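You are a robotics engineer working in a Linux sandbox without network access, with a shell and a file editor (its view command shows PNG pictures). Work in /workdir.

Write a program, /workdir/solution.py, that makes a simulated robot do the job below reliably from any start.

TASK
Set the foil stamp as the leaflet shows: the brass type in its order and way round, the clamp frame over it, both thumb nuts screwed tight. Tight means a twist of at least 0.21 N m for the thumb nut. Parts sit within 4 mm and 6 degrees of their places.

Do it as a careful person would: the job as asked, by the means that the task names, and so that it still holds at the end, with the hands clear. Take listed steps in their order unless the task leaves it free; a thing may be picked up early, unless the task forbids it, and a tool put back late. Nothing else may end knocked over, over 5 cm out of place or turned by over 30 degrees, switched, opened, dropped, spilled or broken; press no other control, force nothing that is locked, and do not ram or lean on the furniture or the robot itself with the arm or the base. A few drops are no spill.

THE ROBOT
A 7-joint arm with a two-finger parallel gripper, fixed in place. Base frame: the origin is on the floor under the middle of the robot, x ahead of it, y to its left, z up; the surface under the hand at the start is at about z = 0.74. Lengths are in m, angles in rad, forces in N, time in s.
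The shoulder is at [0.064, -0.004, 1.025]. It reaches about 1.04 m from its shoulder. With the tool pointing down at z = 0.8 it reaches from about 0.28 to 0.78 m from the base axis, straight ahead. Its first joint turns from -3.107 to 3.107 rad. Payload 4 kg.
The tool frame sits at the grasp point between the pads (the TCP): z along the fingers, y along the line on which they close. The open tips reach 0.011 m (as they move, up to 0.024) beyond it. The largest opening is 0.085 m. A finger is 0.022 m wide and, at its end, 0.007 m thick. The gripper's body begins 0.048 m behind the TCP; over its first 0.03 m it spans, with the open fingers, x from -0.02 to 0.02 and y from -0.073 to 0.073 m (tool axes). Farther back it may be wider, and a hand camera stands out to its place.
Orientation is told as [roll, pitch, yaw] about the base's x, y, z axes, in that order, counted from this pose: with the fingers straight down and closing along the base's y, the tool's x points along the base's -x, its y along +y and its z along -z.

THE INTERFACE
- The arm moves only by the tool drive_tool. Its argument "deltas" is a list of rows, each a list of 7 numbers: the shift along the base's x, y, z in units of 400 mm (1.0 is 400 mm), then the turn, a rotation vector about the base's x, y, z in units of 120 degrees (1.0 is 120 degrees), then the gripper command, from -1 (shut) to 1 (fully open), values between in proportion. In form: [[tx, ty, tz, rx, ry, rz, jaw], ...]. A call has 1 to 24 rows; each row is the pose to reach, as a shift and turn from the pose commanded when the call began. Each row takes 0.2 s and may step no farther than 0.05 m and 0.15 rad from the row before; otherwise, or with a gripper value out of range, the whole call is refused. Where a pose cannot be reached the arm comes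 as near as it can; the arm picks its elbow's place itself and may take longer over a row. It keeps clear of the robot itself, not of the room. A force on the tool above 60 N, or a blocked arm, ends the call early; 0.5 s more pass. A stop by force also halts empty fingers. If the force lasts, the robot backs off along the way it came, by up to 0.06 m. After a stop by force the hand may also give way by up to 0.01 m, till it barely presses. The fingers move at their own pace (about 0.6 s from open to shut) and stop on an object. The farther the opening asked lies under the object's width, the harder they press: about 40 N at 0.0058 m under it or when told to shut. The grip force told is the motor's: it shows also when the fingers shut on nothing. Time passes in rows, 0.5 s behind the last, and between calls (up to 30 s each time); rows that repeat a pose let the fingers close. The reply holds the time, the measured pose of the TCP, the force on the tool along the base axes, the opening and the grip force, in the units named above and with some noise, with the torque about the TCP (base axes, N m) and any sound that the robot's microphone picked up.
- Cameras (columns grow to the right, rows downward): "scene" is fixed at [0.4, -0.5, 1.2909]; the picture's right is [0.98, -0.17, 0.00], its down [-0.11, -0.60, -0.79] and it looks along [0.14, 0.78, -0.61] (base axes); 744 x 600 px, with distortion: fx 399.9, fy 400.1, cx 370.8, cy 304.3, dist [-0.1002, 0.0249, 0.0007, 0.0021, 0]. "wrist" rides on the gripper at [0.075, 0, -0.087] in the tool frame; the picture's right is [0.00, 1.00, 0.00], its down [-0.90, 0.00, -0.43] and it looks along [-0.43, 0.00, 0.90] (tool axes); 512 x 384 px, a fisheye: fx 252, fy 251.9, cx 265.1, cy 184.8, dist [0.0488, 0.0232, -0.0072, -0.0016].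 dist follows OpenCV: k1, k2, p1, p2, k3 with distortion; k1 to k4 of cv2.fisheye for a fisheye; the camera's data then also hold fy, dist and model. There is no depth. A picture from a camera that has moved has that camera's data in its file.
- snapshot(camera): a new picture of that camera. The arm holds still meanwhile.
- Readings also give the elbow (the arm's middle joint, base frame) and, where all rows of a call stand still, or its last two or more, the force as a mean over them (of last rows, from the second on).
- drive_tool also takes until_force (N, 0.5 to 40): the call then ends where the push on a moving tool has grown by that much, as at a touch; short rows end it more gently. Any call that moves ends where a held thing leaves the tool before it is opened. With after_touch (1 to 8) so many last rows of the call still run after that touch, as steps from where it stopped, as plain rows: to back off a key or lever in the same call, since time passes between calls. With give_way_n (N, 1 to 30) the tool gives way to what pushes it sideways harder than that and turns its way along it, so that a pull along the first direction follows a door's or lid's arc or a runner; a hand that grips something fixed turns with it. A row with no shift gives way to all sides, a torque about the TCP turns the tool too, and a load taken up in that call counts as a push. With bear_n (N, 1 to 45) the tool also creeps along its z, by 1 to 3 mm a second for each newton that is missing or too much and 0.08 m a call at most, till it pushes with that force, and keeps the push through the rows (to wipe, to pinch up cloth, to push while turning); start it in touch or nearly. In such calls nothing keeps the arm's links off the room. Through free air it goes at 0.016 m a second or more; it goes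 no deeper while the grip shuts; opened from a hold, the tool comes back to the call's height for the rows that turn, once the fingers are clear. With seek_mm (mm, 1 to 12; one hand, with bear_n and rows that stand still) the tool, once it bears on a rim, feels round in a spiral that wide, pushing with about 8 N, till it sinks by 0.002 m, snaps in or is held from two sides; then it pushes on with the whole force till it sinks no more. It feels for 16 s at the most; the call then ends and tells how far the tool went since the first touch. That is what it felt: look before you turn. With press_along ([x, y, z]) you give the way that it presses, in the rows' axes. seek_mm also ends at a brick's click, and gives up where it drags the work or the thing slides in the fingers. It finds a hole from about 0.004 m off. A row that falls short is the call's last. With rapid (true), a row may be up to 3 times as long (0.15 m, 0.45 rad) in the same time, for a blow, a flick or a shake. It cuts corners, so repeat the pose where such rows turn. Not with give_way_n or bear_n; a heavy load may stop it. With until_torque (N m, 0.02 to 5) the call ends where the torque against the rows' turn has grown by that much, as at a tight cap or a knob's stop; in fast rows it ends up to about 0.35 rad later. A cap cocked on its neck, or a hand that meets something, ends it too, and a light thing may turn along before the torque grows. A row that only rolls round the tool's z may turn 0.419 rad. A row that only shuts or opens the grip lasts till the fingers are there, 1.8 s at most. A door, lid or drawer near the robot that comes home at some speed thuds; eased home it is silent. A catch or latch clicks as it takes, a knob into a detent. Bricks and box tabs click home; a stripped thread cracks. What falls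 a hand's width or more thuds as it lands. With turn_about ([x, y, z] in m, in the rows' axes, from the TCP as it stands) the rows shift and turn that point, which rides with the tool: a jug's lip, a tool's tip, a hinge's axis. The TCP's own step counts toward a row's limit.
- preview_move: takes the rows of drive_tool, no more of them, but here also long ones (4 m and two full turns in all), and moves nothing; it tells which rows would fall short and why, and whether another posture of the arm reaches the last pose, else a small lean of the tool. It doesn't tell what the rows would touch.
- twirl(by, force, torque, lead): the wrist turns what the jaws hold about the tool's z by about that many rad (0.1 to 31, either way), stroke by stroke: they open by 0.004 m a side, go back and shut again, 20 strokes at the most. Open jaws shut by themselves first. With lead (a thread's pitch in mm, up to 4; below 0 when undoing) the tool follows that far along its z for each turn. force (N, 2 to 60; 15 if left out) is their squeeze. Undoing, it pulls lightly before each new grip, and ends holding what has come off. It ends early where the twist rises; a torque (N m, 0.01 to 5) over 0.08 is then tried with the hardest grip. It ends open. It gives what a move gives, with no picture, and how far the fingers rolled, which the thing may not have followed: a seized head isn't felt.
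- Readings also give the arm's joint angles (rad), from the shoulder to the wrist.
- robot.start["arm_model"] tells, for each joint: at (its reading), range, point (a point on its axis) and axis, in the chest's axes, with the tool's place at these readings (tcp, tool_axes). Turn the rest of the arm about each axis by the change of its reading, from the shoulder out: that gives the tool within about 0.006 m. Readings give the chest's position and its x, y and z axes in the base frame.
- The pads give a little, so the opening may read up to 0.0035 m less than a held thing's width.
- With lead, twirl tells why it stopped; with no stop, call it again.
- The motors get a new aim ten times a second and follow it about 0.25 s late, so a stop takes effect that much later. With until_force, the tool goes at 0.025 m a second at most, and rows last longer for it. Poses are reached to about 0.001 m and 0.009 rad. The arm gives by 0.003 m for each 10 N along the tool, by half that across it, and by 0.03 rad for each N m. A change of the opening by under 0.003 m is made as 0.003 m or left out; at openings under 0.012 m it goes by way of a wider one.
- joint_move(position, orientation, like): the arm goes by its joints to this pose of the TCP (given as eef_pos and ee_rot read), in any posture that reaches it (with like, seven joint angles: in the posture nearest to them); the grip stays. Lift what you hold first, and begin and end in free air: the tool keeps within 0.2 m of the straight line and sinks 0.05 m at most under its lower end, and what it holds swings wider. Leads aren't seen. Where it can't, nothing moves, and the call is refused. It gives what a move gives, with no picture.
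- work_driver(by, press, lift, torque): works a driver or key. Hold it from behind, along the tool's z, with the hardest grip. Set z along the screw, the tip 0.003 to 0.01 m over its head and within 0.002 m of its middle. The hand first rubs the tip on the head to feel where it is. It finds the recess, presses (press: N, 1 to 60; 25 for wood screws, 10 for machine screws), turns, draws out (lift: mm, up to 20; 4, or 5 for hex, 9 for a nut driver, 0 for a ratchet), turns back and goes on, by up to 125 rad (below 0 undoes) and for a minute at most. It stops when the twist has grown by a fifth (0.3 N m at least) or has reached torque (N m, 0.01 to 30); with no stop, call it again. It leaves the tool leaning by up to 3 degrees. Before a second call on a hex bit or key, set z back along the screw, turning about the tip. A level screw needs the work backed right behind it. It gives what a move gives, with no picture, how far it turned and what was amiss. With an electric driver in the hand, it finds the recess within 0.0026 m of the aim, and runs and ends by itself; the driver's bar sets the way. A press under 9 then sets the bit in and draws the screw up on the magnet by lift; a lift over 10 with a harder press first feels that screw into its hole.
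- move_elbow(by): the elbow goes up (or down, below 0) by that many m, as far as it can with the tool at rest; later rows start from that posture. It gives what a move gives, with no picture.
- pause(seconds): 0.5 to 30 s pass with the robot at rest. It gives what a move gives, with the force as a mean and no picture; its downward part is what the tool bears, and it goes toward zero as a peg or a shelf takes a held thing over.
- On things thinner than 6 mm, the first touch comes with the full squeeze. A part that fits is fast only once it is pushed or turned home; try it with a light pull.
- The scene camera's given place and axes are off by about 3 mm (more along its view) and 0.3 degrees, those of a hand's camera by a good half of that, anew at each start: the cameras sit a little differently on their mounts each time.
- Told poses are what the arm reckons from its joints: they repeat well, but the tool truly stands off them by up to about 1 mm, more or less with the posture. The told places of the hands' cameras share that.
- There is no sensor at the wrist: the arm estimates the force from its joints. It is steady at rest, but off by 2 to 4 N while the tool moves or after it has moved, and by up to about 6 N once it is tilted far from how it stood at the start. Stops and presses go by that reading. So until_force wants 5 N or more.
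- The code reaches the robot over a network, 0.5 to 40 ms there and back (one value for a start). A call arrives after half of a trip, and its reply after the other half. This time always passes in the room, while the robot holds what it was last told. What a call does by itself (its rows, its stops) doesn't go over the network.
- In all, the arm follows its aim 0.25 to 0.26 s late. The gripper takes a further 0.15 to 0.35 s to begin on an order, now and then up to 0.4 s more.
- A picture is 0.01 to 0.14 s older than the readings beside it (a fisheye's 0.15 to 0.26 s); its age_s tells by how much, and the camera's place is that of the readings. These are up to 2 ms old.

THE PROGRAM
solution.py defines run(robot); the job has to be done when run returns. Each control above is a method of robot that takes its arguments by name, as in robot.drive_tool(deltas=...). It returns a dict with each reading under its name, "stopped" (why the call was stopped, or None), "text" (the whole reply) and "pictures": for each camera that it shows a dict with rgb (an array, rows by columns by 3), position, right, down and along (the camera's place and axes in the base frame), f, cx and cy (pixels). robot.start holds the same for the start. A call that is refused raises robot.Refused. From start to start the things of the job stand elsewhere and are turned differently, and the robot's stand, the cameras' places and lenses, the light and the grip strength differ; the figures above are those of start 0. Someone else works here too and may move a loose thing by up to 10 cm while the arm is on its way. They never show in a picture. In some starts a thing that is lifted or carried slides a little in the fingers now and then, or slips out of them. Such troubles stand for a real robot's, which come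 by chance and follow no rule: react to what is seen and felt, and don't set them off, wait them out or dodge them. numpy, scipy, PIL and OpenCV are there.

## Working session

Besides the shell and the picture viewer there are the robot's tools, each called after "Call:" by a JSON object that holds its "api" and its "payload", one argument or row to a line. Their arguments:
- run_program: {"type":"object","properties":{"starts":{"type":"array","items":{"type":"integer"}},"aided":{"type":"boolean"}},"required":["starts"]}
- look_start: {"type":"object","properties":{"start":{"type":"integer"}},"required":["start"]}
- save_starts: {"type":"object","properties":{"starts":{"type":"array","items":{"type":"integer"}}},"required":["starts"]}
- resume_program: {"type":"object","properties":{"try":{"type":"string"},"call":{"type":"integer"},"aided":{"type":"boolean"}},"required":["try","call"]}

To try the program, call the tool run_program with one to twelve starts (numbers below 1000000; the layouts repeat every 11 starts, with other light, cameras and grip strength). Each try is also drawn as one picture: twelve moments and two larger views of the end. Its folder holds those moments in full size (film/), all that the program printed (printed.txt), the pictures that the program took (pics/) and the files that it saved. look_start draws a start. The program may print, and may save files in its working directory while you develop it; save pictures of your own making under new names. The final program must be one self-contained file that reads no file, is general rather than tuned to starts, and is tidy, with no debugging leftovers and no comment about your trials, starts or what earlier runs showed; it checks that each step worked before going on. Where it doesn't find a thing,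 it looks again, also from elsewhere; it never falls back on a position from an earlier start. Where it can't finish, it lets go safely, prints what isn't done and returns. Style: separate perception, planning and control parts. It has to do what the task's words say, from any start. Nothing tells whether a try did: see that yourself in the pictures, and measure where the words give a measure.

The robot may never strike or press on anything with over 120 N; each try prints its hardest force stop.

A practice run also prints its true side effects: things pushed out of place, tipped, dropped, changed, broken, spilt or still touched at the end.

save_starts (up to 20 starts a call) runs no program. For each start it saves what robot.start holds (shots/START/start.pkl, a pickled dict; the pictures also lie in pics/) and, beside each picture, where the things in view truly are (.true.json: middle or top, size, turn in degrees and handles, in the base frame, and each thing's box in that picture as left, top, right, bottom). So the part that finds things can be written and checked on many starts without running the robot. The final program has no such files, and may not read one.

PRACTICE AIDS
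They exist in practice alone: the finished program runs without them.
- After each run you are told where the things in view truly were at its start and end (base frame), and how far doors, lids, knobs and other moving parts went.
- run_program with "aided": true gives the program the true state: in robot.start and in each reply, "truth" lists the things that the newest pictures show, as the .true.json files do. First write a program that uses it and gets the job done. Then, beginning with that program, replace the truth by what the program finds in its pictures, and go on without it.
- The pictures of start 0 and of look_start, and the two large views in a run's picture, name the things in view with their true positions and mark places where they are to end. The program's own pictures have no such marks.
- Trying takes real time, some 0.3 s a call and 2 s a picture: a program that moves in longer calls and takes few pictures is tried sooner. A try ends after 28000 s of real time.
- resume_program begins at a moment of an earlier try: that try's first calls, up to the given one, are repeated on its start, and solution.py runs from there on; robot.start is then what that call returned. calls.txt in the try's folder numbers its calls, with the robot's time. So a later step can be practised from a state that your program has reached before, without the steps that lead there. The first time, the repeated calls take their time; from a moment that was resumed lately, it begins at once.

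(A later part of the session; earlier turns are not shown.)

Call:
{"api": "run_program", "payload": {
  "starts": [4000,4001,4002,4003,4004,4005,4006,4007,4008,4009,4010]
}}

```text
start 4000: the program ran to its end; ended at 1187 s after 547 calls; force stops 0; side effects: none; picture: runs/035_start4000/film.png
truly, at the start (base frame, m): brass heart type middle [0.72, 0.289, 0.76], turned -172.0 degrees; brass y type middle [0.638, 0.407, 0.76], turned 33.0 degrees; brass r type middle [0.613, -0.182, 0.76], turned 104.0 degrees; brass e type middle [0.515, 0.283, 0.76], turned 41.0 degrees; brass k type middle [0.656, -0.279, 0.752], turned -136.0 degrees; brass a type middle [0.755, -0.079, 0.76], turned -23.0 degrees; brass b type middle [0.624, 0.331, 0.76], turned -69.0 degrees; clamp frame middle [0.537, 0.1, 0.758], turned -90.0 degrees; thumb nut middle [0.549, -0.069, 0.754], turned 150.0 degrees; thumb nut middle [0.482, -0.203, 0.754], turned 89.0 degrees; type work board middle [0.622, 0.1, 0.748], turned -90.0 degrees; type holder middle [0.642, 0.1, 0.763], turned -90.0 degrees
truly, at the end (base frame, m): brass heart type middle [0.641, 0.166, 0.768], turned -91.0 degrees; brass y type middle [0.642, 0.139, 0.768], turned -90.0 degrees; brass r type middle [0.641, 0.116, 0.768], turned -90.0 degrees; brass e type middle [0.642, 0.097, 0.768], turned -90.0 degrees; brass k type middle [0.641, 0.077, 0.768], turned -90.0 degrees; brass a type middle [0.641, 0.053, 0.768], turned -90.0 degrees; brass b type middle [0.642, 0.03, 0.768], turned -90.0 degrees; clamp frame middle [0.642, 0.1, 0.764], turned -90.0 degrees; thumb nut middle [0.641, -0.02, 0.772], turned -21.0 degrees; thumb nut middle [0.642, 0.22, 0.772], turned 95.0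 degrees; type holder middle [0.642, 0.1, 0.763], turned -90.0 degrees; type work board middle [0.622, 0.1, 0.748], turned -90.0 degrees; foil stamp leaflet middle [0.899, 0.078, 0.873], turned -90.0 degrees
Trouble: the arm was stopped on its way (stopped in row 1: the held thing left the tool; the commanded pose is now the measured one).
Trouble: the arm was stopped on its way (stopped in row 1: the held thing left the tool; the commanded pose is now the measured one).
The stamp is set and both thumb nuts are tight.

start 4001: the program ran to its end; ended at 1044 s after 463 calls; force stops 0; side effects: none; picture: runs/035_start4001/film.png
truly, at the start (base frame, m): brass heart type middle [0.708, 0.058, 0.76], turned 147.0 degrees; brass y type middle [0.676, 0.383, 0.752], turned 125.0 degrees; brass r type middle [0.58, -0.222, 0.76], turned -40.0 degrees; brass e type middle [0.488, 0.207, 0.76], turned -174.0 degrees; brass k type middle [0.704, -0.237, 0.76], turned 89.0 degrees; brass a type middle [0.735, -0.017, 0.76], turned 145.0 degrees; brass b type middle [0.602, 0.334, 0.76], turned 106.0 degrees; clamp frame middle [0.537, 0.0, 0.758], turned -90.0 degrees; thumb nut middle [0.474, -0.374, 0.746], turned -28.0 degrees; thumb nut middle [0.361, -0.273, 0.746], turned -57.0 degrees; type holder middle [0.642, 0.0, 0.763], turned -90.0 degrees; type work board middle [0.622, 0.0, 0.748], turned -90.0 degrees
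truly, at the end (base frame, m): brass heart type middle [0.642, 0.065, 0.768], turned -91.0 degrees; brass y type middle [0.642, 0.038, 0.768], turned -90.0 degrees; brass r type middle [0.642, 0.015, 0.768], turned -90.0 degrees; brass e type middle [0.642, -0.004, 0.768], turned -90.0 degrees; brass k type middle [0.642, -0.024, 0.768], turned -90.0 degrees; brass a type middle [0.642, -0.048, 0.768], turned -90.0 degrees; brass b type middle [0.641, -0.071, 0.768], turned -90.0 degrees; clamp frame middle [0.641, -0.001, 0.764], turned -90.0 degrees; thumb nut middle [0.641, -0.121, 0.772], turned 157.0 degrees; thumb nut middle [0.642, 0.119, 0.772], turned -173.0 degrees; type holder middle [0.642, -0.001, 0.763], turned -90.0 degrees; type work board middle [0.622, 0.0, 0.748], turned -90.0 degrees; foil stamp leaflet middle [0.891, -0.01, 0.873], turned -88.0 degrees
The stamp is set and both thumb nuts are tight.

start 4002: the program ran to its end; ended at 1187 s after 568 calls; force stops 0; side effects: none; picture: runs/035_start4002/film.png
truly, at the start (base frame, m): brass heart type middle [0.783, 0.195, 0.76], turned 65.0 degrees; brass y type middle [0.648, 0.444, 0.752], turned 122.0 degrees; brass r type middle [0.704, -0.188, 0.76], turned -86.0 degrees; brass e type middle [0.494, 0.27, 0.749], turned 166.0 degrees; brass k type middle [0.67, -0.277, 0.76], turned -45.0 degrees; brass a type middle [0.778, 0.083, 0.76], turned 71.0 degrees; brass b type middle [0.688, 0.278, 0.76], turned 99.0 degrees; clamp frame middle [0.587, 0.05, 0.758], turned -90.0 degrees; thumb nut middle [0.45, -0.039, 0.746], turned 61.0 degrees; thumb nut middle [0.523, -0.119, 0.754], turned 140.0 degrees
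truly, at the end (base frame, m): brass heart type middle [0.692, 0.115, 0.768], turned -90.0 degrees; brass y type middle [0.692, 0.088, 0.768], turned -90.0 degrees; brass r type middle [0.693, 0.066, 0.768], turned -90.0 degrees; brass e type middle [0.691, 0.046, 0.768], turned -90.0 degrees; brass k type middle [0.692, 0.026, 0.768], turned -90.0 degrees; brass a type middle [0.692, 0.002, 0.768], turned -90.0 degrees; brass b type middle [0.692, -0.021, 0.768], turned -90.0 degrees; clamp frame middle [0.692, 0.05, 0.764], turned -90.0 degrees; thumb nut middle [0.692, 0.17, 0.772], turned -169.0 degrees; thumb nut middle [0.692, -0.07, 0.772], turned -120.0 degrees; type holder middle [0.692, 0.05, 0.763], turned -90.0 degrees; type work board middle [0.672, 0.05, 0.748], turned -90.0 degrees; foil stamp leaflet middle [0.939, 0.05, 0.873], turned -90.0 degrees
The stamp is set and both thumb nuts are tight.

start 4003: the program ran to its end; ended at 1314 s after 576 calls; force stops 0; side effects: none; picture: runs/035_start4003/film.png
truly, at the start (base frame, m): brass heart type middle [0.752, 0.117, 0.76], turned -4.0 degrees; brass y type middle [0.689, 0.32, 0.76], turned 126.0 degrees; brass r type middle [0.634, -0.227, 0.76], turned 162.0 degrees; brass e type middle [0.545, 0.168, 0.76], turned -84.0 degrees; brass k type middle [0.769, -0.283, 0.76], turned -157.0 degrees; brass a type middle [0.771, 0.062, 0.76], turned 170.0 degrees; brass b type middle [0.751, 0.242, 0.76], turned -111.0 degrees; clamp frame middle [0.587, 0.0, 0.758], turned -90.0 degrees; thumb nut middle [0.563, -0.284, 0.754], turned 140.0 degrees; thumb nut middle [0.497, -0.171, 0.746], turned -30.0 degrees; type work board middle [0.672, 0.0, 0.748], turned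 -90.0 degrees; type holder middle [0.692, 0.0, 0.763], turned -90.0 degrees; foil stamp leaflet middle [0.94, 0.002, 0.873], turned -90.0 degrees
truly, at the end (base frame, m): brass heart type middle [0.692, 0.066, 0.768], turned -90.0 degrees; brass y type middle [0.692, 0.039, 0.768], turned -90.0 degrees; brass r type middle [0.692, 0.017, 0.768], turned -90.0 degrees; brass e type middle [0.693, -0.003, 0.768], turned -90.0 degrees; brass k type middle [0.692, -0.023, 0.768], turned -90.0 degrees; brass a type middle [0.692, -0.047, 0.768], turned -90.0 degrees; brass b type middle [0.692, -0.07, 0.768], turned -90.0 degrees; clamp frame middle [0.692, 0.0, 0.764], turned -90.0 degrees; thumb nut middle [0.693, 0.12, 0.772], turned -180.0 degrees; thumb nut middle [0.692, -0.12, 0.772], turned 42.0 degrees; type holder middle [0.692, 0.0, 0.763], turned -90.0 degrees; type work board middle [0.672, 0.0, 0.748], turned -90.0 degrees; foil stamp leaflet middle [0.94, 0.002, 0.873], turned -90.0 degrees
Trouble: the arm was stopped on its way (stopped in row 5: the held thing left the tool; the commanded pose is now the measured one).
The stamp is set and both thumb nuts are tight.

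start 4004: the program ran to its end; ended at 1101 s after 505 calls; force stops 0; side effects: none; picture: runs/035_start4004/film.png
truly, at the start (base frame, m): brass heart type middle [0.732, 0.223, 0.76], turned 112.0 degrees; brass y type middle [0.698, 0.332, 0.76], turned 139.0 degrees; brass r type middle [0.675, -0.265, 0.756], turned -169.0 degrees; brass e type middle [0.49, 0.326, 0.76], turned -152.0 degrees; brass k type middle [0.733, -0.236, 0.76], turned 148.0 degrees; brass a type middle [0.745, 0.157, 0.76], turned -6.0 degrees; brass b type middle [0.587, 0.478, 0.752], turned -92.0 degrees; clamp frame middle [0.537, 0.1, 0.758], turned -90.0 degrees; thumb nut middle [0.547, -0.245, 0.754], turned -69.0 degrees; thumb nut middle [0.335, -0.108, 0.746], turned 108.0 degrees
truly, at the end (base frame, m): brass heart type middle [0.642, 0.165, 0.768], turned -90.0 degrees; brass y type middle [0.642, 0.138, 0.768], turned -90.0 degrees; brass r type middle [0.642, 0.116, 0.768], turned -90.0 degrees; brass e type middle [0.642, 0.096, 0.768], turned -90.0 degrees; brass k type middle [0.641, 0.076, 0.768], turned -90.0 degrees; brass a type middle [0.642, 0.052, 0.768], turned -90.0 degrees; brass b type middle [0.642, 0.03, 0.768], turned -90.0 degrees; clamp frame middle [0.642, 0.099, 0.764], turned -90.0 degrees; thumb nut middle [0.642, -0.02, 0.772], turned 26.0 degrees; thumb nut middle [0.642, 0.22, 0.772], turned 24.0 degrees; type holder middle [0.642, 0.1, 0.763], turned -90.0 degrees; type work board middle [0.622, 0.1, 0.748], turned -90.0 degrees; foil stamp leaflet middle [0.898, 0.107, 0.873], turned -91.0 degrees
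The stamp is set and both thumb nuts are tight.

start 4005: the program ran to its end; ended at 1042 s after 469 calls; force stops 0; side effects: none; picture: runs/035_start4005/film.png
truly, at the start (base frame, m): brass heart type middle [0.752, 0.139, 0.76], turned -81.0 degrees; brass y type middle [0.699, 0.388, 0.76], turned -142.0 degrees; brass r type middle [0.755, -0.178, 0.76], turned -55.0 degrees; brass e type middle [0.556, 0.42, 0.76], turned 126.0 degrees; brass k type middle [0.585, -0.235, 0.76], turned -44.0 degrees; brass a type middle [0.743, 0.052, 0.76], turned 13.0 degrees; brass b type middle [0.607, 0.432, 0.76], turned 123.0 degrees; clamp frame middle [0.537, 0.1, 0.758], turned -90.0 degrees; thumb nut middle [0.395, -0.084, 0.746], turned 82.0 degrees; thumb nut middle [0.495, -0.09, 0.754], turned -46.0 degrees; type work board middle [0.622, 0.1, 0.748], turned -90.0 degrees; type holder middle [0.642, 0.1, 0.763], turned -90.0 degrees
truly, at the end (base frame, m): brass heart type middle [0.641, 0.164, 0.768], turned -90.0 degrees; brass y type middle [0.642, 0.138, 0.768], turned -90.0 degrees; brass r type middle [0.642, 0.115, 0.768], turned -90.0 degrees; brass e type middle [0.642, 0.096, 0.768], turned -90.0 degrees; brass k type middle [0.641, 0.076, 0.768], turned -90.0 degrees; brass a type middle [0.641, 0.052, 0.768], turned -90.0 degrees; brass b type middle [0.642, 0.029, 0.768], turned -90.0 degrees; clamp frame middle [0.641, 0.099, 0.764], turned -90.0 degrees; thumb nut middle [0.642, 0.219, 0.772], turned -149.0 degrees; thumb nut middle [0.641, -0.021, 0.772], turned -5.0 degrees; type holder middle [0.642, 0.099, 0.763], turned -90.0 degrees; type work board middle [0.622, 0.1, 0.748], turned -90.0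 degrees; foil stamp leaflet middle [0.899, 0.097, 0.873], turned -90.0 degrees
The stamp is set and both thumb nuts are tight.

start 4006: the program ran to its end; ended at 1034 s after 457 calls; force stops 0; side effects: none; picture: runs/035_start4006/film.png
truly, at the start (base frame, m): brass heart type middle [0.728, 0.075, 0.76], turned 6.0 degrees; brass y type middle [0.584, 0.283, 0.76], turned -20.0 degrees; brass r type middle [0.696, -0.235, 0.76], turned -117.0 degrees; brass e type middle [0.549, 0.347, 0.76], turned -170.0 degrees; brass k type middle [0.574, -0.238, 0.76], turned -99.0 degrees; brass a type middle [0.589, -0.112, 0.76], turned 148.0 degrees; brass b type middle [0.713, 0.413, 0.76], turned 166.0 degrees; clamp frame middle [0.537, 0.1, 0.758], turned -90.0 degrees; thumb nut middle [0.343, -0.035, 0.746], turned -93.0 degrees; thumb nut middle [0.422, -0.141, 0.746], turned -139.0 degrees; type holder middle [0.642, 0.1, 0.763], turned -90.0 degrees; type work board middle [0.622, 0.1, 0.748], turned -90.0 degrees; foil stamp leaflet middle [0.889, 0.094, 0.873], turned -91.0 degrees
truly, at the end (base frame, m): brass heart type middle [0.642, 0.166, 0.768], turned -90.0 degrees; brass y type middle [0.642, 0.139, 0.768], turned -90.0 degrees; brass r type middle [0.642, 0.116, 0.768], turned -90.0 degrees; brass e type middle [0.642, 0.097, 0.768], turned -90.0 degrees; brass k type middle [0.642, 0.076, 0.768], turned -90.0 degrees; brass a type middle [0.642, 0.052, 0.768], turned -90.0 degrees; brass b type middle [0.642, 0.03, 0.768], turned -90.0 degrees; clamp frame middle [0.642, 0.1, 0.764], turned -90.0 degrees; thumb nut middle [0.642, -0.02, 0.772], turned -30.0 degrees; thumb nut middle [0.642, 0.22,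 0.772], turned 134.0 degrees; type holder middle [0.642, 0.1, 0.763], turned -90.0 degrees; type work board middle [0.622, 0.1, 0.748], turned -90.0 degrees; foil stamp leaflet middle [0.889, 0.094, 0.873], turned -91.0 degrees
The stamp is set and both thumb nuts are tight.

start 4007: the program ran to its end; ended at 1098 s after 490 calls; force stops 0; side effects: none; picture: runs/035_start4007/film.png
truly, at the start (base frame, m): brass heart type middle [0.734, 0.222, 0.76], turned 178.0 degrees; brass y type middle [0.755, 0.335, 0.76], turned -18.0 degrees; brass r type middle [0.677, -0.224, 0.76], turned 94.0 degrees; brass e type middle [0.423, 0.271, 0.752], turned -104.0 degrees; brass k type middle [0.675, -0.171, 0.76], turned 24.0 degrees; brass a type middle [0.748, -0.039, 0.76], turned -13.0 degrees; brass b type middle [0.629, 0.431, 0.76], turned -179.0 degrees; clamp frame middle [0.537, 0.1, 0.758], turned -90.0 degrees; thumb nut middle [0.511, -0.075, 0.754], turned 170.0 degrees; thumb nut middle [0.468, -0.199, 0.752], turned -41.0 degrees; type work board middle [0.622, 0.1, 0.748], turned -90.0 degrees; type holder middle [0.642, 0.1, 0.763], turned -90.0 degrees
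truly, at the end (base frame, m): brass heart type middle [0.643, 0.166, 0.768], turned -90.0 degrees; brass y type middle [0.643, 0.14, 0.768], turned -90.0 degrees; brass r type middle [0.643, 0.117, 0.768], turned -90.0 degrees; brass e type middle [0.642, 0.098, 0.768], turned -90.0 degrees; brass k type middle [0.643, 0.078, 0.768], turned -90.0 degrees; brass a type middle [0.643, 0.053, 0.768], turned -90.0 degrees; brass b type middle [0.642, 0.031, 0.768], turned -90.0 degrees; clamp frame middle [0.642, 0.102, 0.764], turned -90.0 degrees; thumb nut middle [0.642, -0.019, 0.772], turned -120.0 degrees; thumb nut middle [0.642, 0.221, 0.772], turned -141.0 degrees; type holder middle [0.642, 0.101, 0.763], turned -90.0 degrees; type work board middle [0.622, 0.1, 0.748], turned -90.0 degrees; foil stamp leaflet middle [0.89, 0.05, 0.873], turned -90.0 degrees
The stamp is set and both thumb nuts are tight.

start 4008: the program ran to its end; ended at 1059 s after 479 calls; force stops 0; side effects: none; picture: runs/035_start4008/film.png
truly, at the start (base frame, m): brass heart type middle [0.735, 0.199, 0.76], turned 162.0 degrees; brass y type middle [0.598, 0.368, 0.76], turned 91.0 degrees; brass r type middle [0.621, -0.264, 0.76], turned 170.0 degrees; brass e type middle [0.552, 0.413, 0.756], turned -141.0 degrees; brass k type middle [0.581, -0.187, 0.76], turned 107.0 degrees; brass a type middle [0.746, -0.095, 0.76], turned -121.0 degrees; brass b type middle [0.714, 0.342, 0.76], turned -148.0 degrees; clamp frame middle [0.537, 0.05, 0.758], turned -90.0 degrees; thumb nut middle [0.554, -0.284, 0.754], turned 2.0 degrees; thumb nut middle [0.386, -0.165, 0.746], turned 73.0 degrees; type work board middle [0.622, 0.05, 0.748],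 turned -90.0 degrees; type holder middle [0.642, 0.05, 0.763], turned -90.0 degrees
truly, at the end (base frame, m): brass heart type middle [0.643, 0.115, 0.768], turned -90.0 degrees; brass y type middle [0.643, 0.089, 0.768], turned -90.0 degrees; brass r type middle [0.642, 0.066, 0.768], turned -90.0 degrees; brass e type middle [0.643, 0.047, 0.768], turned -90.0 degrees; brass k type middle [0.642, 0.027, 0.768], turned -90.0 degrees; brass a type middle [0.643, 0.003, 0.768], turned -90.0 degrees; brass b type middle [0.642, -0.02, 0.768], turned -90.0 degrees; clamp frame middle [0.643, 0.049, 0.764], turned -90.0 degrees; thumb nut middle [0.642, -0.07, 0.772], turned 135.0 degrees; thumb nut middle [0.643, 0.17, 0.772], turned -34.0 degrees; type holder middle [0.643, 0.05, 0.763], turned -90.0 degrees; type work board middle [0.622, 0.05, 0.748], turned -90.0 degrees; foil stamp leaflet middle [0.899, 0.022, 0.873], turned -90.0 degrees
The stamp is set and both thumb nuts are tight.

start 4009: the program ran to its end; ended at 1358 s after 686 calls; force stops 0; side effects: none; picture: runs/035_start4009/film.png
truly, at the start (base frame, m): brass heart type middle [0.597, 0.089, 0.76], turned -149.0 degrees; brass y type middle [0.626, 0.228, 0.76], turned 14.0 degrees; brass r type middle [0.612, -0.359, 0.76], turned -18.0 degrees; brass e type middle [0.55, 0.283, 0.752], turned -125.0 degrees; brass k type middle [0.736, -0.367, 0.76], turned -7.0 degrees; brass a type middle [0.727, -0.07, 0.76], turned 163.0 degrees; brass b type middle [0.719, 0.277, 0.75], turned 86.0 degrees; clamp frame middle [0.537, -0.1, 0.758], turned -90.0 degrees; thumb nut middle [0.543, -0.492, 0.746], turned 123.0 degrees; thumb nut middle [0.507,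 -0.44, 0.754], turned -16.0 degrees; type holder middle [0.642, -0.1, 0.763], turned -90.0 degrees; type work board middle [0.622, -0.1, 0.748], turned -90.0 degrees; foil stamp leaflet middle [0.888, -0.076, 0.873], turned -90.0 degrees
truly, at the end (base frame, m): brass heart type middle [0.642, -0.034, 0.768], turned -91.0 degrees; brass y type middle [0.642, -0.061, 0.768], turned -90.0 degrees; brass r type middle [0.642, -0.084, 0.768], turned -90.0 degrees; brass e type middle [0.641, -0.104, 0.768], turned -90.0 degrees; brass k type middle [0.642, -0.124, 0.768], turned -90.0 degrees; brass a type middle [0.642, -0.148, 0.768], turned -90.0 degrees; brass b type middle [0.641, -0.171, 0.768], turned -90.0 degrees; clamp frame middle [0.642, -0.101, 0.764], turned -90.0 degrees; thumb nut middle [0.642, 0.02, 0.772], turned -65.0 degrees; thumb nut middle [0.642, -0.22, 0.772], turned 80.0 degrees; type holder middle [0.642, -0.1, 0.763], turned -90.0 degrees; type work board middle [0.622, -0.1, 0.748], turned -90.0 degrees; foil stamp leaflet middle [0.888, -0.076, 0.873], turned -90.0 degrees
Trouble: the arm was stopped on its way (stopped in row 9: the held thing left the tool; the commanded pose is now the measured one).
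Trouble: the arm was stopped on its way (stopped in row 5: the held thing left the tool; the commanded pose is now the measured one).
Trouble: the arm was stopped on its way (stopped in row 5: the held thing left the tool; the commanded pose is now the measured one).
The stamp is set and both thumb nuts are tight.

start 4010: the program ran to its end; ended at 1142 s after 522 calls; force stops 0; side effects: none; picture: runs/035_start4010/film.png
truly, at the start (base frame, m): brass heart type middle [0.739, 0.231, 0.76], turned 101.0 degrees; brass y type middle [0.741, 0.366, 0.76], turned -9.0 degrees; brass r type middle [0.746, -0.192, 0.76], turned 162.0 degrees; brass e type middle [0.602, 0.34, 0.76], turned -90.0 degrees; brass k type middle [0.788, -0.245, 0.76], turned -159.0 degrees; brass a type middle [0.699, -0.126, 0.76], turned 180.0 degrees; brass b type middle [0.629, 0.378, 0.76], turned 71.0 degrees; clamp frame middle [0.587, 0.05, 0.758], turned -90.0 degrees; thumb nut middle [0.62, -0.335, 0.746], turned -79.0 degrees; thumb nut middle [0.537, -0.18, 0.754], turned -135.0 degrees; type work board middle [0.672, 0.05, 0.748], turned -90.0 degrees; type holder middle [0.692, 0.05, 0.763], turned -90.0 degrees
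truly, at the end (base frame, m): brass heart type middle [0.692, 0.115, 0.768], turned -90.0 degrees; brass y type middle [0.692, 0.088, 0.768], turned -90.0 degrees; brass r type middle [0.692, 0.066, 0.768], turned -90.0 degrees; brass e type middle [0.692, 0.046, 0.768], turned -90.0 degrees; brass k type middle [0.692, 0.026, 0.768], turned -90.0 degrees; brass a type middle [0.692, 0.002, 0.768], turned -90.0 degrees; brass b type middle [0.692, -0.021, 0.768], turned -90.0 degrees; clamp frame middle [0.693, 0.05, 0.764], turned -90.0 degrees; thumb nut middle [0.692, 0.17, 0.772], turned -134.0 degrees; thumb nut middle [0.692, -0.07, 0.772], turned -160.0 degrees; type holder middle [0.692, 0.05, 0.763], turned -90.0 degrees; type work board middle [0.672, 0.05, 0.748], turned -90.0 degrees; foil stamp leaflet middle [0.941, 0.113, 0.873], turned -92.0 degrees
The stamp is set and both thumb nuts are tight.
```

View /workdir/runs/035_start4009/film.png

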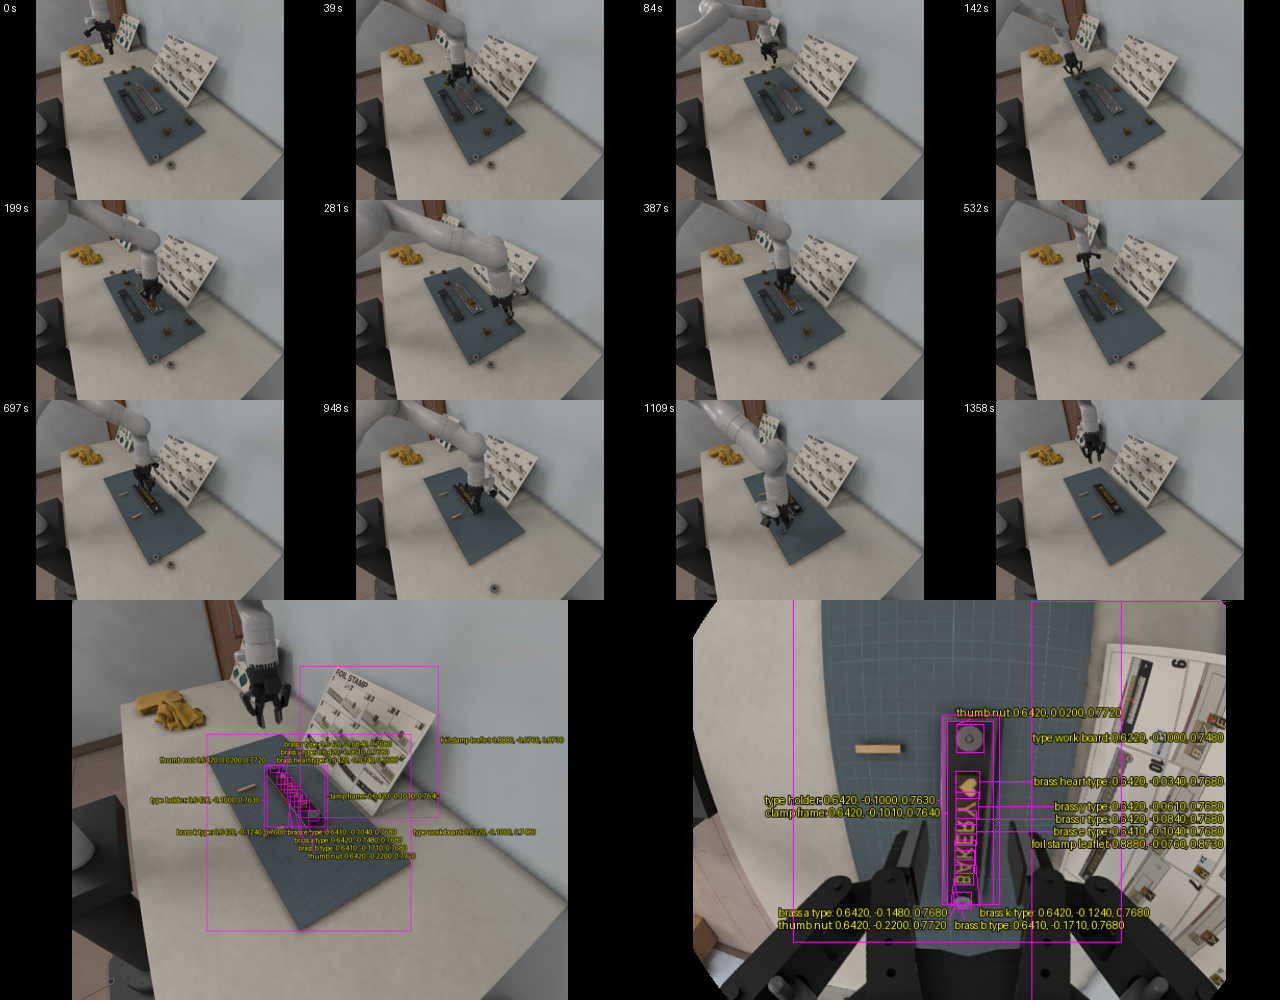

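```bash
cd /workdir && cmp solution.py /tmp/solution_c4.py && cmp solution.py runs/035_start4009/solution.py; ls runs/035_start4009; for s in 4000 4003 4009; do echo == $s; grep -n -i "left the tool\|thud" runs/035_start$s/calls.txt | cut -c1-220; done; grep -h twirl runs/035_start4001/calls.txt | cut -c1-260; grep -n "#" solution.py | grep -v "# ===\|# ---" | cut -c1-170
```

```text
calls.txt
film
film.png
pics
printed.txt
solution.py
== 4000
== 4003
== 4009
397 603.1 s twirl
399 664.4 s twirl
401 732.1 s twirl
403 745.7 s twirl
404 758.5 s twirl
445 874.6 s twirl
447 935.5 s twirl
449 1003.0 s twirl
451 1017.0 s twirl
452 1029.8 s twirl
17:# Geometry
160:# Models of the things and of the hand
167:# A type's own axes: origin under its foot, x along the row, y towards the letter's top, z out of its face.
168:# The leaflet sets the types from the holder's +x end on, with the red stripe on the holder's -y side.
174:# The ways a part can rest, by the turns it takes to stand it up: on its foot, on a side, upside down.
178:# Outlines of the mirrored letters as x, y pairs in tenths of a millimetre; later rings are counters.
202:# The heights of a nut's underside on the holder: where it meets the thread, and down on the frame.
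216:        # A marking lies on a face that looks along z, with its brighter side to the left of its edges.
367:# Perception
400:        # Logarithms of the colours, balanced so that the brightest quarter of the picture is grey.
1174:            # A held part hides most of the few edges that tell the holder's place along the row.
1225:# Planning
1238:# Rounds of tool poses from which the camera sees the whole work area.
1367:    # The pads stay behind the side of the type that meets its neighbour.
1587:# Control
1708:# The job
1938:                # It also stops short if it has slid down in the fingers.
```

Call:
{"api": "run_program", "payload": {
  "starts": [5000,5001,5002,5003,5004,5005,5006,5007,5008,5009,5010,5011]
}}

```text
start 5000: the program ran to its end; ended at 1128 s after 498 calls; force stops 0; side effects: none; picture: runs/036_start5000/film.png
truly, at the start (base frame, m): brass heart type middle [0.739, 0.231, 0.76], turned 101.0 degrees; brass y type middle [0.741, 0.366, 0.76], turned -9.0 degrees; brass r type middle [0.746, -0.192, 0.76], turned 162.0 degrees; brass e type middle [0.602, 0.34, 0.76], turned -90.0 degrees; brass k type middle [0.788, -0.245, 0.76], turned -159.0 degrees; brass a type middle [0.699, -0.126, 0.76], turned 180.0 degrees; brass b type middle [0.629, 0.378, 0.76], turned 71.0 degrees; clamp frame middle [0.587, 0.05, 0.758], turned -90.0 degrees; thumb nut middle [0.62, -0.335, 0.746], turned -79.0 degrees; thumb nut middle [0.537, -0.18, 0.754], turned -135.0 degrees; type work board middle [0.672, 0.05, 0.748], turned -90.0 degrees; type holder middle [0.692, 0.05, 0.763], turned -90.0 degrees
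truly, at the end (base frame, m): brass heart type middle [0.692, 0.115, 0.768], turned -91.0 degrees; brass y type middle [0.692, 0.088, 0.768], turned -90.0 degrees; brass r type middle [0.692, 0.065, 0.768], turned -90.0 degrees; brass e type middle [0.692, 0.046, 0.768], turned -90.0 degrees; brass k type middle [0.691, 0.026, 0.768], turned -90.0 degrees; brass a type middle [0.692, 0.002, 0.768], turned -90.0 degrees; brass b type middle [0.692, -0.021, 0.768], turned -90.0 degrees; clamp frame middle [0.692, 0.049, 0.764], turned -90.0 degrees; thumb nut middle [0.692, 0.169, 0.772], turned -163.0 degrees; thumb nut middle [0.691, -0.071, 0.772], turned -159.0 degrees; type holder middle [0.692, 0.049, 0.763], turned -90.0 degrees; type work board middle [0.672, 0.05, 0.748], turned -90.0 degrees; foil stamp leaflet middle [0.941, 0.113, 0.873], turned -92.0 degrees
The stamp is set and both thumb nuts are tight.

start 5001: the program ran to its end; ended at 1065 s after 470 calls; force stops 0; side effects: none; picture: runs/036_start5001/film.png
truly, at the start (base frame, m): brass heart type middle [0.72, 0.289, 0.76], turned -172.0 degrees; brass y type middle [0.638, 0.407, 0.76], turned 33.0 degrees; brass r type middle [0.613, -0.182, 0.76], turned 104.0 degrees; brass e type middle [0.515, 0.283, 0.76], turned 41.0 degrees; brass k type middle [0.656, -0.279, 0.752], turned -136.0 degrees; brass a type middle [0.755, -0.079, 0.76], turned -23.0 degrees; brass b type middle [0.624, 0.331, 0.76], turned -69.0 degrees; clamp frame middle [0.537, 0.1, 0.758], turned -90.0 degrees; thumb nut middle [0.549, -0.069, 0.754], turned 150.0 degrees; thumb nut middle [0.482, -0.203, 0.754], turned 89.0 degrees; type holder middle [0.642, 0.1, 0.763], turned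 -90.0 degrees; type work board middle [0.622, 0.1, 0.748], turned -90.0 degrees
truly, at the end (base frame, m): brass heart type middle [0.642, 0.166, 0.768], turned -91.0 degrees; brass y type middle [0.642, 0.139, 0.768], turned -90.0 degrees; brass r type middle [0.642, 0.117, 0.768], turned -90.0 degrees; brass e type middle [0.642, 0.097, 0.768], turned -90.0 degrees; brass k type middle [0.642, 0.077, 0.768], turned -90.0 degrees; brass a type middle [0.642, 0.053, 0.768], turned -90.0 degrees; brass b type middle [0.641, 0.03, 0.768], turned -90.0 degrees; clamp frame middle [0.642, 0.1, 0.764], turned -90.0 degrees; thumb nut middle [0.642, -0.02, 0.772], turned -176.0 degrees; thumb nut middle [0.642, 0.22, 0.772], turned 122.0 degrees; type holder middle [0.642, 0.1, 0.763], turned -90.0 degrees; type work board middle [0.622, 0.1, 0.748], turned -90.0 degrees; foil stamp leaflet middle [0.899, 0.078, 0.873], turned -90.0 degrees
The stamp is set and both thumb nuts are tight.

start 5002: the program ran to its end; ended at 1107 s after 506 calls; force stops 0; side effects: none; picture: runs/036_start5002/film.png
truly, at the start (base frame, m): brass heart type middle [0.708, 0.058, 0.76], turned 147.0 degrees; brass y type middle [0.676, 0.383, 0.752], turned 125.0 degrees; brass r type middle [0.58, -0.222, 0.76], turned -40.0 degrees; brass e type middle [0.488, 0.207, 0.76], turned -174.0 degrees; brass k type middle [0.704, -0.237, 0.76], turned 89.0 degrees; brass a type middle [0.735, -0.017, 0.76], turned 145.0 degrees; brass b type middle [0.602, 0.334, 0.76], turned 106.0 degrees; clamp frame middle [0.537, 0.0, 0.758], turned -90.0 degrees; thumb nut middle [0.474, -0.374, 0.746], turned -28.0 degrees; thumb nut middle [0.361, -0.273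, 0.746], turned -57.0 degrees; type work board middle [0.622, 0.0, 0.748], turned -90.0 degrees; type holder middle [0.642, 0.0, 0.763], turned -90.0 degrees
truly, at the end (base frame, m): brass heart type middle [0.642, 0.064, 0.768], turned -90.0 degrees; brass y type middle [0.642, 0.038, 0.768], turned -90.0 degrees; brass r type middle [0.642, 0.016, 0.768], turned -90.0 degrees; brass e type middle [0.642, -0.004, 0.768], turned -90.0 degrees; brass k type middle [0.642, -0.024, 0.768], turned -90.0 degrees; brass a type middle [0.642, -0.048, 0.768], turned -90.0 degrees; brass b type middle [0.642, -0.071, 0.768], turned -90.0 degrees; clamp frame middle [0.642, -0.001, 0.764], turned -90.0 degrees; thumb nut middle [0.642, 0.12, 0.772], turned -22.0 degrees; thumb nut middle [0.642, -0.12, 0.772], turned 40.0 degrees; type holder middle [0.642, 0.0, 0.763], turned -90.0 degrees; type work board middle [0.622, 0.0, 0.748], turned -90.0 degrees; foil stamp leaflet middle [0.891, -0.01, 0.873], turned -88.0 degrees
Trouble: the arm was stopped on its way (stopped in row 14: the held thing left the tool; the commanded pose is now the measured one).
The stamp is set and both thumb nuts are tight.

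start 5003: the program ran to its end; ended at 1169 s after 553 calls; force stops 0; side effects: none; picture: runs/036_start5003/film.png
truly, at the start (base frame, m): brass heart type middle [0.783, 0.195, 0.76], turned 65.0 degrees; brass y type middle [0.648, 0.444, 0.752], turned 122.0 degrees; brass r type middle [0.704, -0.188, 0.76], turned -86.0 degrees; brass e type middle [0.494, 0.27, 0.749], turned 166.0 degrees; brass k type middle [0.67, -0.277, 0.76], turned -45.0 degrees; brass a type middle [0.778, 0.083, 0.76], turned 71.0 degrees; brass b type middle [0.688, 0.278, 0.76], turned 99.0 degrees; clamp frame middle [0.587, 0.05, 0.758], turned -90.0 degrees; thumb nut middle [0.45, -0.039, 0.746], turned 61.0 degrees; thumb nut middle [0.523, -0.119, 0.754], turned 140.0 degrees
truly, at the end (base frame, m): brass heart type middle [0.692, 0.116, 0.768], turned -90.0 degrees; brass y type middle [0.691, 0.089, 0.768], turned -90.0 degrees; brass r type middle [0.692, 0.066, 0.768], turned -90.0 degrees; brass e type middle [0.692, 0.047, 0.768], turned -90.0 degrees; brass k type middle [0.692, 0.027, 0.768], turned -90.0 degrees; brass a type middle [0.692, 0.003, 0.768], turned -90.0 degrees; brass b type middle [0.692, -0.02, 0.768], turned -90.0 degrees; clamp frame middle [0.692, 0.051, 0.764], turned -90.0 degrees; thumb nut middle [0.692, 0.17, 0.772], turned -142.0 degrees; thumb nut middle [0.691, -0.07, 0.772], turned -34.0 degrees; type holder middle [0.692, 0.05, 0.763], turned -90.0 degrees; type work board middle [0.672, 0.05, 0.748], turned -90.0 degrees; foil stamp leaflet middle [0.939, 0.05, 0.873], turned -90.0 degrees
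The stamp is set and both thumb nuts are tight.

start 5004: the program ran to its end; ended at 1126 s after 517 calls; force stops 0; side effects: none; picture: runs/036_start5004/film.png
truly, at the start (base frame, m): brass heart type middle [0.752, 0.117, 0.76], turned -4.0 degrees; brass y type middle [0.689, 0.32, 0.76], turned 126.0 degrees; brass r type middle [0.634, -0.227, 0.76], turned 162.0 degrees; brass e type middle [0.545, 0.168, 0.76], turned -84.0 degrees; brass k type middle [0.769, -0.283, 0.76], turned -157.0 degrees; brass a type middle [0.771, 0.062, 0.76], turned 170.0 degrees; brass b type middle [0.751, 0.242, 0.76], turned -111.0 degrees; clamp frame middle [0.587, 0.0, 0.758], turned -90.0 degrees; thumb nut middle [0.563, -0.284, 0.754], turned 140.0 degrees; thumb nut middle [0.497, -0.171, 0.746], turned -30.0 degrees; type work board middle [0.672, 0.0, 0.748], turned -90.0 degrees; type holder middle [0.692, 0.0, 0.763], turned -90.0 degrees
truly, at the end (base frame, m): brass heart type middle [0.692, 0.065, 0.768], turned -90.0 degrees; brass y type middle [0.692, 0.038, 0.768], turned -90.0 degrees; brass r type middle [0.692, 0.016, 0.768], turned -90.0 degrees; brass e type middle [0.691, -0.004, 0.768], turned -90.0 degrees; brass k type middle [0.692, -0.024, 0.768], turned -90.0 degrees; brass a type middle [0.692, -0.048, 0.768], turned -90.0 degrees; brass b type middle [0.692, -0.071, 0.768], turned -90.0 degrees; clamp frame middle [0.692, 0.0, 0.764], turned -90.0 degrees; thumb nut middle [0.692, 0.12, 0.772], turned 82.0 degrees; thumb nut middle [0.692, -0.12, 0.772], turned 68.0 degrees; type holder middle [0.692, 0.0, 0.763], turned -90.0 degrees; type work board middle [0.672, 0.0, 0.748], turned -90.0 degrees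; foil stamp leaflet middle [0.94, 0.002, 0.873], turned -90.0 degrees
Trouble: the arm was stopped on its way (stopped in row 5: the held thing left the tool; the commanded pose is now the measured one).
The stamp is set and both thumb nuts are tight.

start 5005: the program ran to its end; ended at 1065 s after 489 calls; force stops 0; side effects: none; picture: runs/036_start5005/film.png
truly, at the start (base frame, m): brass heart type middle [0.732, 0.223, 0.76], turned 112.0 degrees; brass y type middle [0.698, 0.332, 0.76], turned 139.0 degrees; brass r type middle [0.675, -0.265, 0.756], turned -169.0 degrees; brass e type middle [0.49, 0.326, 0.76], turned -152.0 degrees; brass k type middle [0.733, -0.236, 0.76], turned 148.0 degrees; brass a type middle [0.745, 0.157, 0.76], turned -6.0 degrees; brass b type middle [0.587, 0.478, 0.752], turned -92.0 degrees; clamp frame middle [0.537, 0.1, 0.758], turned -90.0 degrees; thumb nut middle [0.547, -0.245, 0.754], turned -69.0 degrees; thumb nut middle [0.335, -0.108, 0.746], turned 108.0 degrees; type work board middle [0.622, 0.1, 0.748], turned -90.0 degrees; type holder middle [0.642, 0.1, 0.763], turned -90.0 degrees
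truly, at the end (base frame, m): brass heart type middle [0.642, 0.166, 0.768], turned -90.0 degrees; brass y type middle [0.642, 0.14, 0.768], turned -90.0 degrees; brass r type middle [0.641, 0.117, 0.768], turned -90.0 degrees; brass e type middle [0.642, 0.098, 0.768], turned -90.0 degrees; brass k type middle [0.643, 0.077, 0.768], turned -90.0 degrees; brass a type middle [0.643, 0.053, 0.768], turned -90.0 degrees; brass b type middle [0.642, 0.031, 0.768], turned -90.0 degrees; clamp frame middle [0.642, 0.1, 0.764], turned -90.0 degrees; thumb nut middle [0.642, -0.019, 0.772], turned 30.0 degrees; thumb nut middle [0.642, 0.221, 0.772], turned -3.0 degrees; type holder middle [0.642, 0.101, 0.763], turned -90.0 degrees; type work board middle [0.622, 0.1, 0.748], turned -90.0 degrees; foil stamp leaflet middle [0.898, 0.107, 0.873], turned -91.0 degrees
The stamp is set and both thumb nuts are tight.

start 5006: the program ran to its end; ended at 1067 s after 485 calls; force stops 0; side effects: none; picture: runs/036_start5006/film.png
truly, at the start (base frame, m): brass heart type middle [0.752, 0.139, 0.76], turned -81.0 degrees; brass y type middle [0.699, 0.388, 0.76], turned -142.0 degrees; brass r type middle [0.755, -0.178, 0.76], turned -55.0 degrees; brass e type middle [0.556, 0.42, 0.76], turned 126.0 degrees; brass k type middle [0.585, -0.235, 0.76], turned -44.0 degrees; brass a type middle [0.743, 0.052, 0.76], turned 13.0 degrees; brass b type middle [0.607, 0.432, 0.76], turned 123.0 degrees; clamp frame middle [0.537, 0.1, 0.758], turned -90.0 degrees; thumb nut middle [0.395, -0.084, 0.746], turned 82.0 degrees; thumb nut middle [0.495, -0.09, 0.754], turned -46.0 degrees; type work board middle [0.622, 0.1, 0.748], turned -90.0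 degrees; type holder middle [0.642, 0.1, 0.763], turned -90.0 degrees
truly, at the end (base frame, m): brass heart type middle [0.642, 0.166, 0.768], turned -90.0 degrees; brass y type middle [0.641, 0.139, 0.768], turned -90.0 degrees; brass r type middle [0.642, 0.117, 0.768], turned -90.0 degrees; brass e type middle [0.642, 0.097, 0.768], turned -90.0 degrees; brass k type middle [0.641, 0.077, 0.768], turned -90.0 degrees; brass a type middle [0.641, 0.053, 0.768], turned -90.0 degrees; brass b type middle [0.642, 0.03, 0.768], turned -90.0 degrees; clamp frame middle [0.641, 0.101, 0.764], turned -90.0 degrees; thumb nut middle [0.642, 0.22, 0.772], turned -2.0 degrees; thumb nut middle [0.641, -0.02, 0.772], turned 51.0 degrees; type holder middle [0.641, 0.1, 0.763], turned -90.0 degrees; type work board middle [0.622, 0.1, 0.748], turned -90.0 degrees; foil stamp leaflet middle [0.899, 0.097, 0.873], turned -90.0 degrees
The stamp is set and both thumb nuts are tight.

start 5007: the program ran to its end; ended at 1041 s after 459 calls; force stops 0; side effects: none; picture: runs/036_start5007/film.png
truly, at the start (base frame, m): brass heart type middle [0.728, 0.075, 0.76], turned 6.0 degrees; brass y type middle [0.584, 0.283, 0.76], turned -20.0 degrees; brass r type middle [0.696, -0.235, 0.76], turned -117.0 degrees; brass e type middle [0.549, 0.347, 0.76], turned -170.0 degrees; brass k type middle [0.574, -0.238, 0.76], turned -99.0 degrees; brass a type middle [0.589, -0.112, 0.76], turned 148.0 degrees; brass b type middle [0.713, 0.413, 0.76], turned 166.0 degrees; clamp frame middle [0.537, 0.1, 0.758], turned -90.0 degrees; thumb nut middle [0.343, -0.035, 0.746], turned -93.0 degrees; thumb nut middle [0.422, -0.141, 0.746], turned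 -139.0 degrees; type holder middle [0.642, 0.1, 0.763], turned -90.0 degrees; type work board middle [0.622, 0.1, 0.748], turned -90.0 degrees; foil stamp leaflet middle [0.889, 0.094, 0.873], turned -91.0 degrees
truly, at the end (base frame, m): brass heart type middle [0.642, 0.165, 0.768], turned -90.0 degrees; brass y type middle [0.642, 0.139, 0.768], turned -90.0 degrees; brass r type middle [0.641, 0.116, 0.768], turned -90.0 degrees; brass e type middle [0.641, 0.097, 0.768], turned -90.0 degrees; brass k type middle [0.642, 0.076, 0.768], turned -90.0 degrees; brass a type middle [0.642, 0.052, 0.768], turned -90.0 degrees; brass b type middle [0.642, 0.03, 0.768], turned -90.0 degrees; clamp frame middle [0.642, 0.099, 0.764], turned -90.0 degrees; thumb nut middle [0.642, 0.22, 0.772], turned -62.0 degrees; thumb nut middle [0.642, -0.02, 0.772], turned -77.0 degrees; type holder middle [0.642, 0.1, 0.763], turned -90.0 degrees; type work board middle [0.622, 0.1, 0.748], turned -90.0 degrees; foil stamp leaflet middle [0.889, 0.094, 0.873], turned -91.0 degrees
The stamp is set and both thumb nuts are tight.

start 5008: the program ran to its end; ended at 1106 s after 501 calls; force stops 0; side effects: none; picture: runs/036_start5008/film.png
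truly, at the start (base frame, m): brass heart type middle [0.734, 0.222, 0.76], turned 178.0 degrees; brass y type middle [0.755, 0.335, 0.76], turned -18.0 degrees; brass r type middle [0.677, -0.224, 0.76], turned 94.0 degrees; brass e type middle [0.423, 0.271, 0.752], turned -104.0 degrees; brass k type middle [0.675, -0.171, 0.76], turned 24.0 degrees; brass a type middle [0.748, -0.039, 0.76], turned -13.0 degrees; brass b type middle [0.629, 0.431, 0.76], turned -179.0 degrees; clamp frame middle [0.537, 0.1, 0.758], turned -90.0 degrees; thumb nut middle [0.511, -0.075, 0.754], turned 170.0 degrees; thumb nut middle [0.468, -0.199, 0.752], turned -41.0 degrees; type work board middle [0.622, 0.1, 0.748], turned -90.0 degrees; type holder middle [0.642, 0.1, 0.763], turned -90.0 degrees
truly, at the end (base frame, m): brass heart type middle [0.642, 0.166, 0.768], turned -91.0 degrees; brass y type middle [0.641, 0.139, 0.768], turned -90.0 degrees; brass r type middle [0.642, 0.117, 0.768], turned -90.0 degrees; brass e type middle [0.641, 0.097, 0.768], turned -90.0 degrees; brass k type middle [0.641, 0.077, 0.768], turned -90.0 degrees; brass a type middle [0.642, 0.053, 0.768], turned -90.0 degrees; brass b type middle [0.642, 0.03, 0.768], turned -90.0 degrees; clamp frame middle [0.642, 0.1, 0.764], turned -90.0 degrees; thumb nut middle [0.642, -0.02, 0.772], turned -91.0 degrees; thumb nut middle [0.642, 0.22, 0.772], turned 164.0 degrees; type holder middle [0.642, 0.1, 0.763], turned -90.0 degrees; type work board middle [0.622, 0.1, 0.748], turned -90.0 degrees; foil stamp leaflet middle [0.89, 0.05, 0.873], turned -90.0 degrees
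The stamp is set and both thumb nuts are tight.

start 5009: the program ran to its end; ended at 1181 s after 556 calls; force stops 0; side effects: none; picture: runs/036_start5009/film.png
truly, at the start (base frame, m): brass heart type middle [0.735, 0.199, 0.76], turned 162.0 degrees; brass y type middle [0.598, 0.368, 0.76], turned 91.0 degrees; brass r type middle [0.621, -0.264, 0.76], turned 170.0 degrees; brass e type middle [0.552, 0.413, 0.756], turned -141.0 degrees; brass k type middle [0.581, -0.187, 0.76], turned 107.0 degrees; brass a type middle [0.746, -0.095, 0.76], turned -121.0 degrees; brass b type middle [0.714, 0.342, 0.76], turned -148.0 degrees; clamp frame middle [0.537, 0.05, 0.758], turned -90.0 degrees; thumb nut middle [0.554, -0.284, 0.754], turned 2.0 degrees; thumb nut middle [0.386, -0.165, 0.746], turned 73.0 degrees; type work board middle [0.622, 0.05, 0.748], turned -90.0 degrees; type holder middle [0.642, 0.05, 0.763], turned -90.0 degrees
truly, at the end (base frame, m): brass heart type middle [0.642, 0.115, 0.768], turned -91.0 degrees; brass y type middle [0.642, 0.088, 0.768], turned -90.0 degrees; brass r type middle [0.642, 0.066, 0.768], turned -90.0 degrees; brass e type middle [0.642, 0.046, 0.768], turned -90.0 degrees; brass k type middle [0.642, 0.026, 0.768], turned -90.0 degrees; brass a type middle [0.641, 0.002, 0.768], turned -90.0 degrees; brass b type middle [0.641, -0.021, 0.768], turned -90.0 degrees; clamp frame middle [0.642, 0.05, 0.764], turned -90.0 degrees; thumb nut middle [0.642, -0.071, 0.772], turned -19.0 degrees; thumb nut middle [0.642, 0.169, 0.772], turned -9.0 degrees; type holder middle [0.642, 0.049, 0.763], turned -90.0 degrees; type work board middle [0.622, 0.05, 0.748], turned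 -90.0 degrees; foil stamp leaflet middle [0.899, 0.022, 0.873], turned -90.0 degrees
Trouble: the arm was stopped on its way (stopped in row 16: the held thing left the tool; the commanded pose is now the measured one).
The stamp is set and both thumb nuts are tight.

start 5010: the program ran to its end; ended at 1118 s after 511 calls; force stops 0; side effects: none; picture: runs/036_start5010/film.png
truly, at the start (base frame, m): brass heart type middle [0.597, 0.089, 0.76], turned -149.0 degrees; brass y type middle [0.626, 0.228, 0.76], turned 14.0 degrees; brass r type middle [0.612, -0.359, 0.76], turned -18.0 degrees; brass e type middle [0.55, 0.283, 0.752], turned -125.0 degrees; brass k type middle [0.736, -0.367, 0.76], turned -7.0 degrees; brass a type middle [0.727, -0.07, 0.76], turned 163.0 degrees; brass b type middle [0.719, 0.277, 0.75], turned 86.0 degrees; clamp frame middle [0.537, -0.1, 0.758], turned -90.0 degrees; thumb nut middle [0.543, -0.492, 0.746], turned 123.0 degrees; thumb nut middle [0.507, -0.44, 0.754], turned -16.0 degrees; type holder middle [0.642, -0.1, 0.763], turned -90.0 degrees; type work board middle [0.622, -0.1, 0.748], turned -90.0 degrees
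truly, at the end (base frame, m): brass heart type middle [0.642, -0.034, 0.768], turned -90.0 degrees; brass y type middle [0.642, -0.061, 0.768], turned -90.0 degrees; brass r type middle [0.642, -0.083, 0.768], turned -90.0 degrees; brass e type middle [0.641, -0.103, 0.768], turned -90.0 degrees; brass k type middle [0.642, -0.123, 0.768], turned -90.0 degrees; brass a type middle [0.641, -0.147, 0.768], turned -90.0 degrees; brass b type middle [0.641, -0.17, 0.768], turned -90.0 degrees; clamp frame middle [0.641, -0.099, 0.764], turned -90.0 degrees; thumb nut middle [0.642, -0.22, 0.772], turned -50.0 degrees; thumb nut middle [0.642, 0.02, 0.772], turned -69.0 degrees; type holder middle [0.642, -0.1, 0.763], turned -90.0 degrees; type work board middle [0.622, -0.1, 0.748], turned -90.0 degrees; foil stamp leaflet middle [0.888, -0.076, 0.873], turned -90.0 degrees
The stamp is set and both thumb nuts are tight.

start 5011: the program ran to its end; ended at 1135 s after 499 calls; force stops 0; side effects: none; picture: runs/036_start5011/film.png
truly, at the start (base frame, m): brass heart type middle [0.739, 0.231, 0.76], turned 101.0 degrees; brass y type middle [0.741, 0.366, 0.76], turned -9.0 degrees; brass r type middle [0.746, -0.192, 0.76], turned 162.0 degrees; brass e type middle [0.602, 0.34, 0.76], turned -90.0 degrees; brass k type middle [0.788, -0.245, 0.76], turned -159.0 degrees; brass a type middle [0.699, -0.126, 0.76], turned 180.0 degrees; brass b type middle [0.629, 0.378, 0.76], turned 71.0 degrees; clamp frame middle [0.587, 0.05, 0.758], turned -90.0 degrees; thumb nut middle [0.62, -0.335, 0.746], turned -79.0 degrees; thumb nut middle [0.537, -0.18, 0.754], turned -135.0 degrees; type work board middle [0.672, 0.05, 0.748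], turned -90.0 degrees; type holder middle [0.692, 0.05, 0.763], turned -90.0 degrees
truly, at the end (base frame, m): brass heart type middle [0.691, 0.116, 0.768], turned -90.0 degrees; brass y type middle [0.692, 0.089, 0.768], turned -90.0 degrees; brass r type middle [0.691, 0.067, 0.768], turned -90.0 degrees; brass e type middle [0.691, 0.047, 0.768], turned -90.0 degrees; brass k type middle [0.692, 0.027, 0.768], turned -90.0 degrees; brass a type middle [0.692, 0.003, 0.768], turned -90.0 degrees; brass b type middle [0.692, -0.02, 0.768], turned -90.0 degrees; clamp frame middle [0.691, 0.05, 0.764], turned -90.0 degrees; thumb nut middle [0.692, 0.171, 0.772], turned -163.0 degrees; thumb nut middle [0.692, -0.069, 0.772], turned -159.0 degrees; type holder middle [0.692, 0.051, 0.763], turned -90.0 degrees; type work board middle [0.672, 0.05, 0.748], turned -90.0 degrees; foil stamp leaflet middle [0.941, 0.113, 0.873], turned -92.0 degrees
The stamp is set and both thumb nuts are tight.
```

```bash
cd /workdir && cmp solution.py runs/036_start5011/solution.py && cmp solution.py runs/035_start4000/solution.py && echo same; grep -c "left the tool" runs/03[56]_*/printed.txt | grep -v ":0"; grep -l "Not done" runs/03[56]_*/printed.txt; grep -l "both thumb nuts are tight" runs/03[56]_*/printed.txt | wc -l
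```

```text
same
runs/035_start4000/printed.txt:2
runs/035_start4003/printed.txt:1
runs/035_start4009/printed.txt:3
runs/036_start5002/printed.txt:1
runs/036_start5004/printed.txt:1
runs/036_start5009/printed.txt:1
23
```

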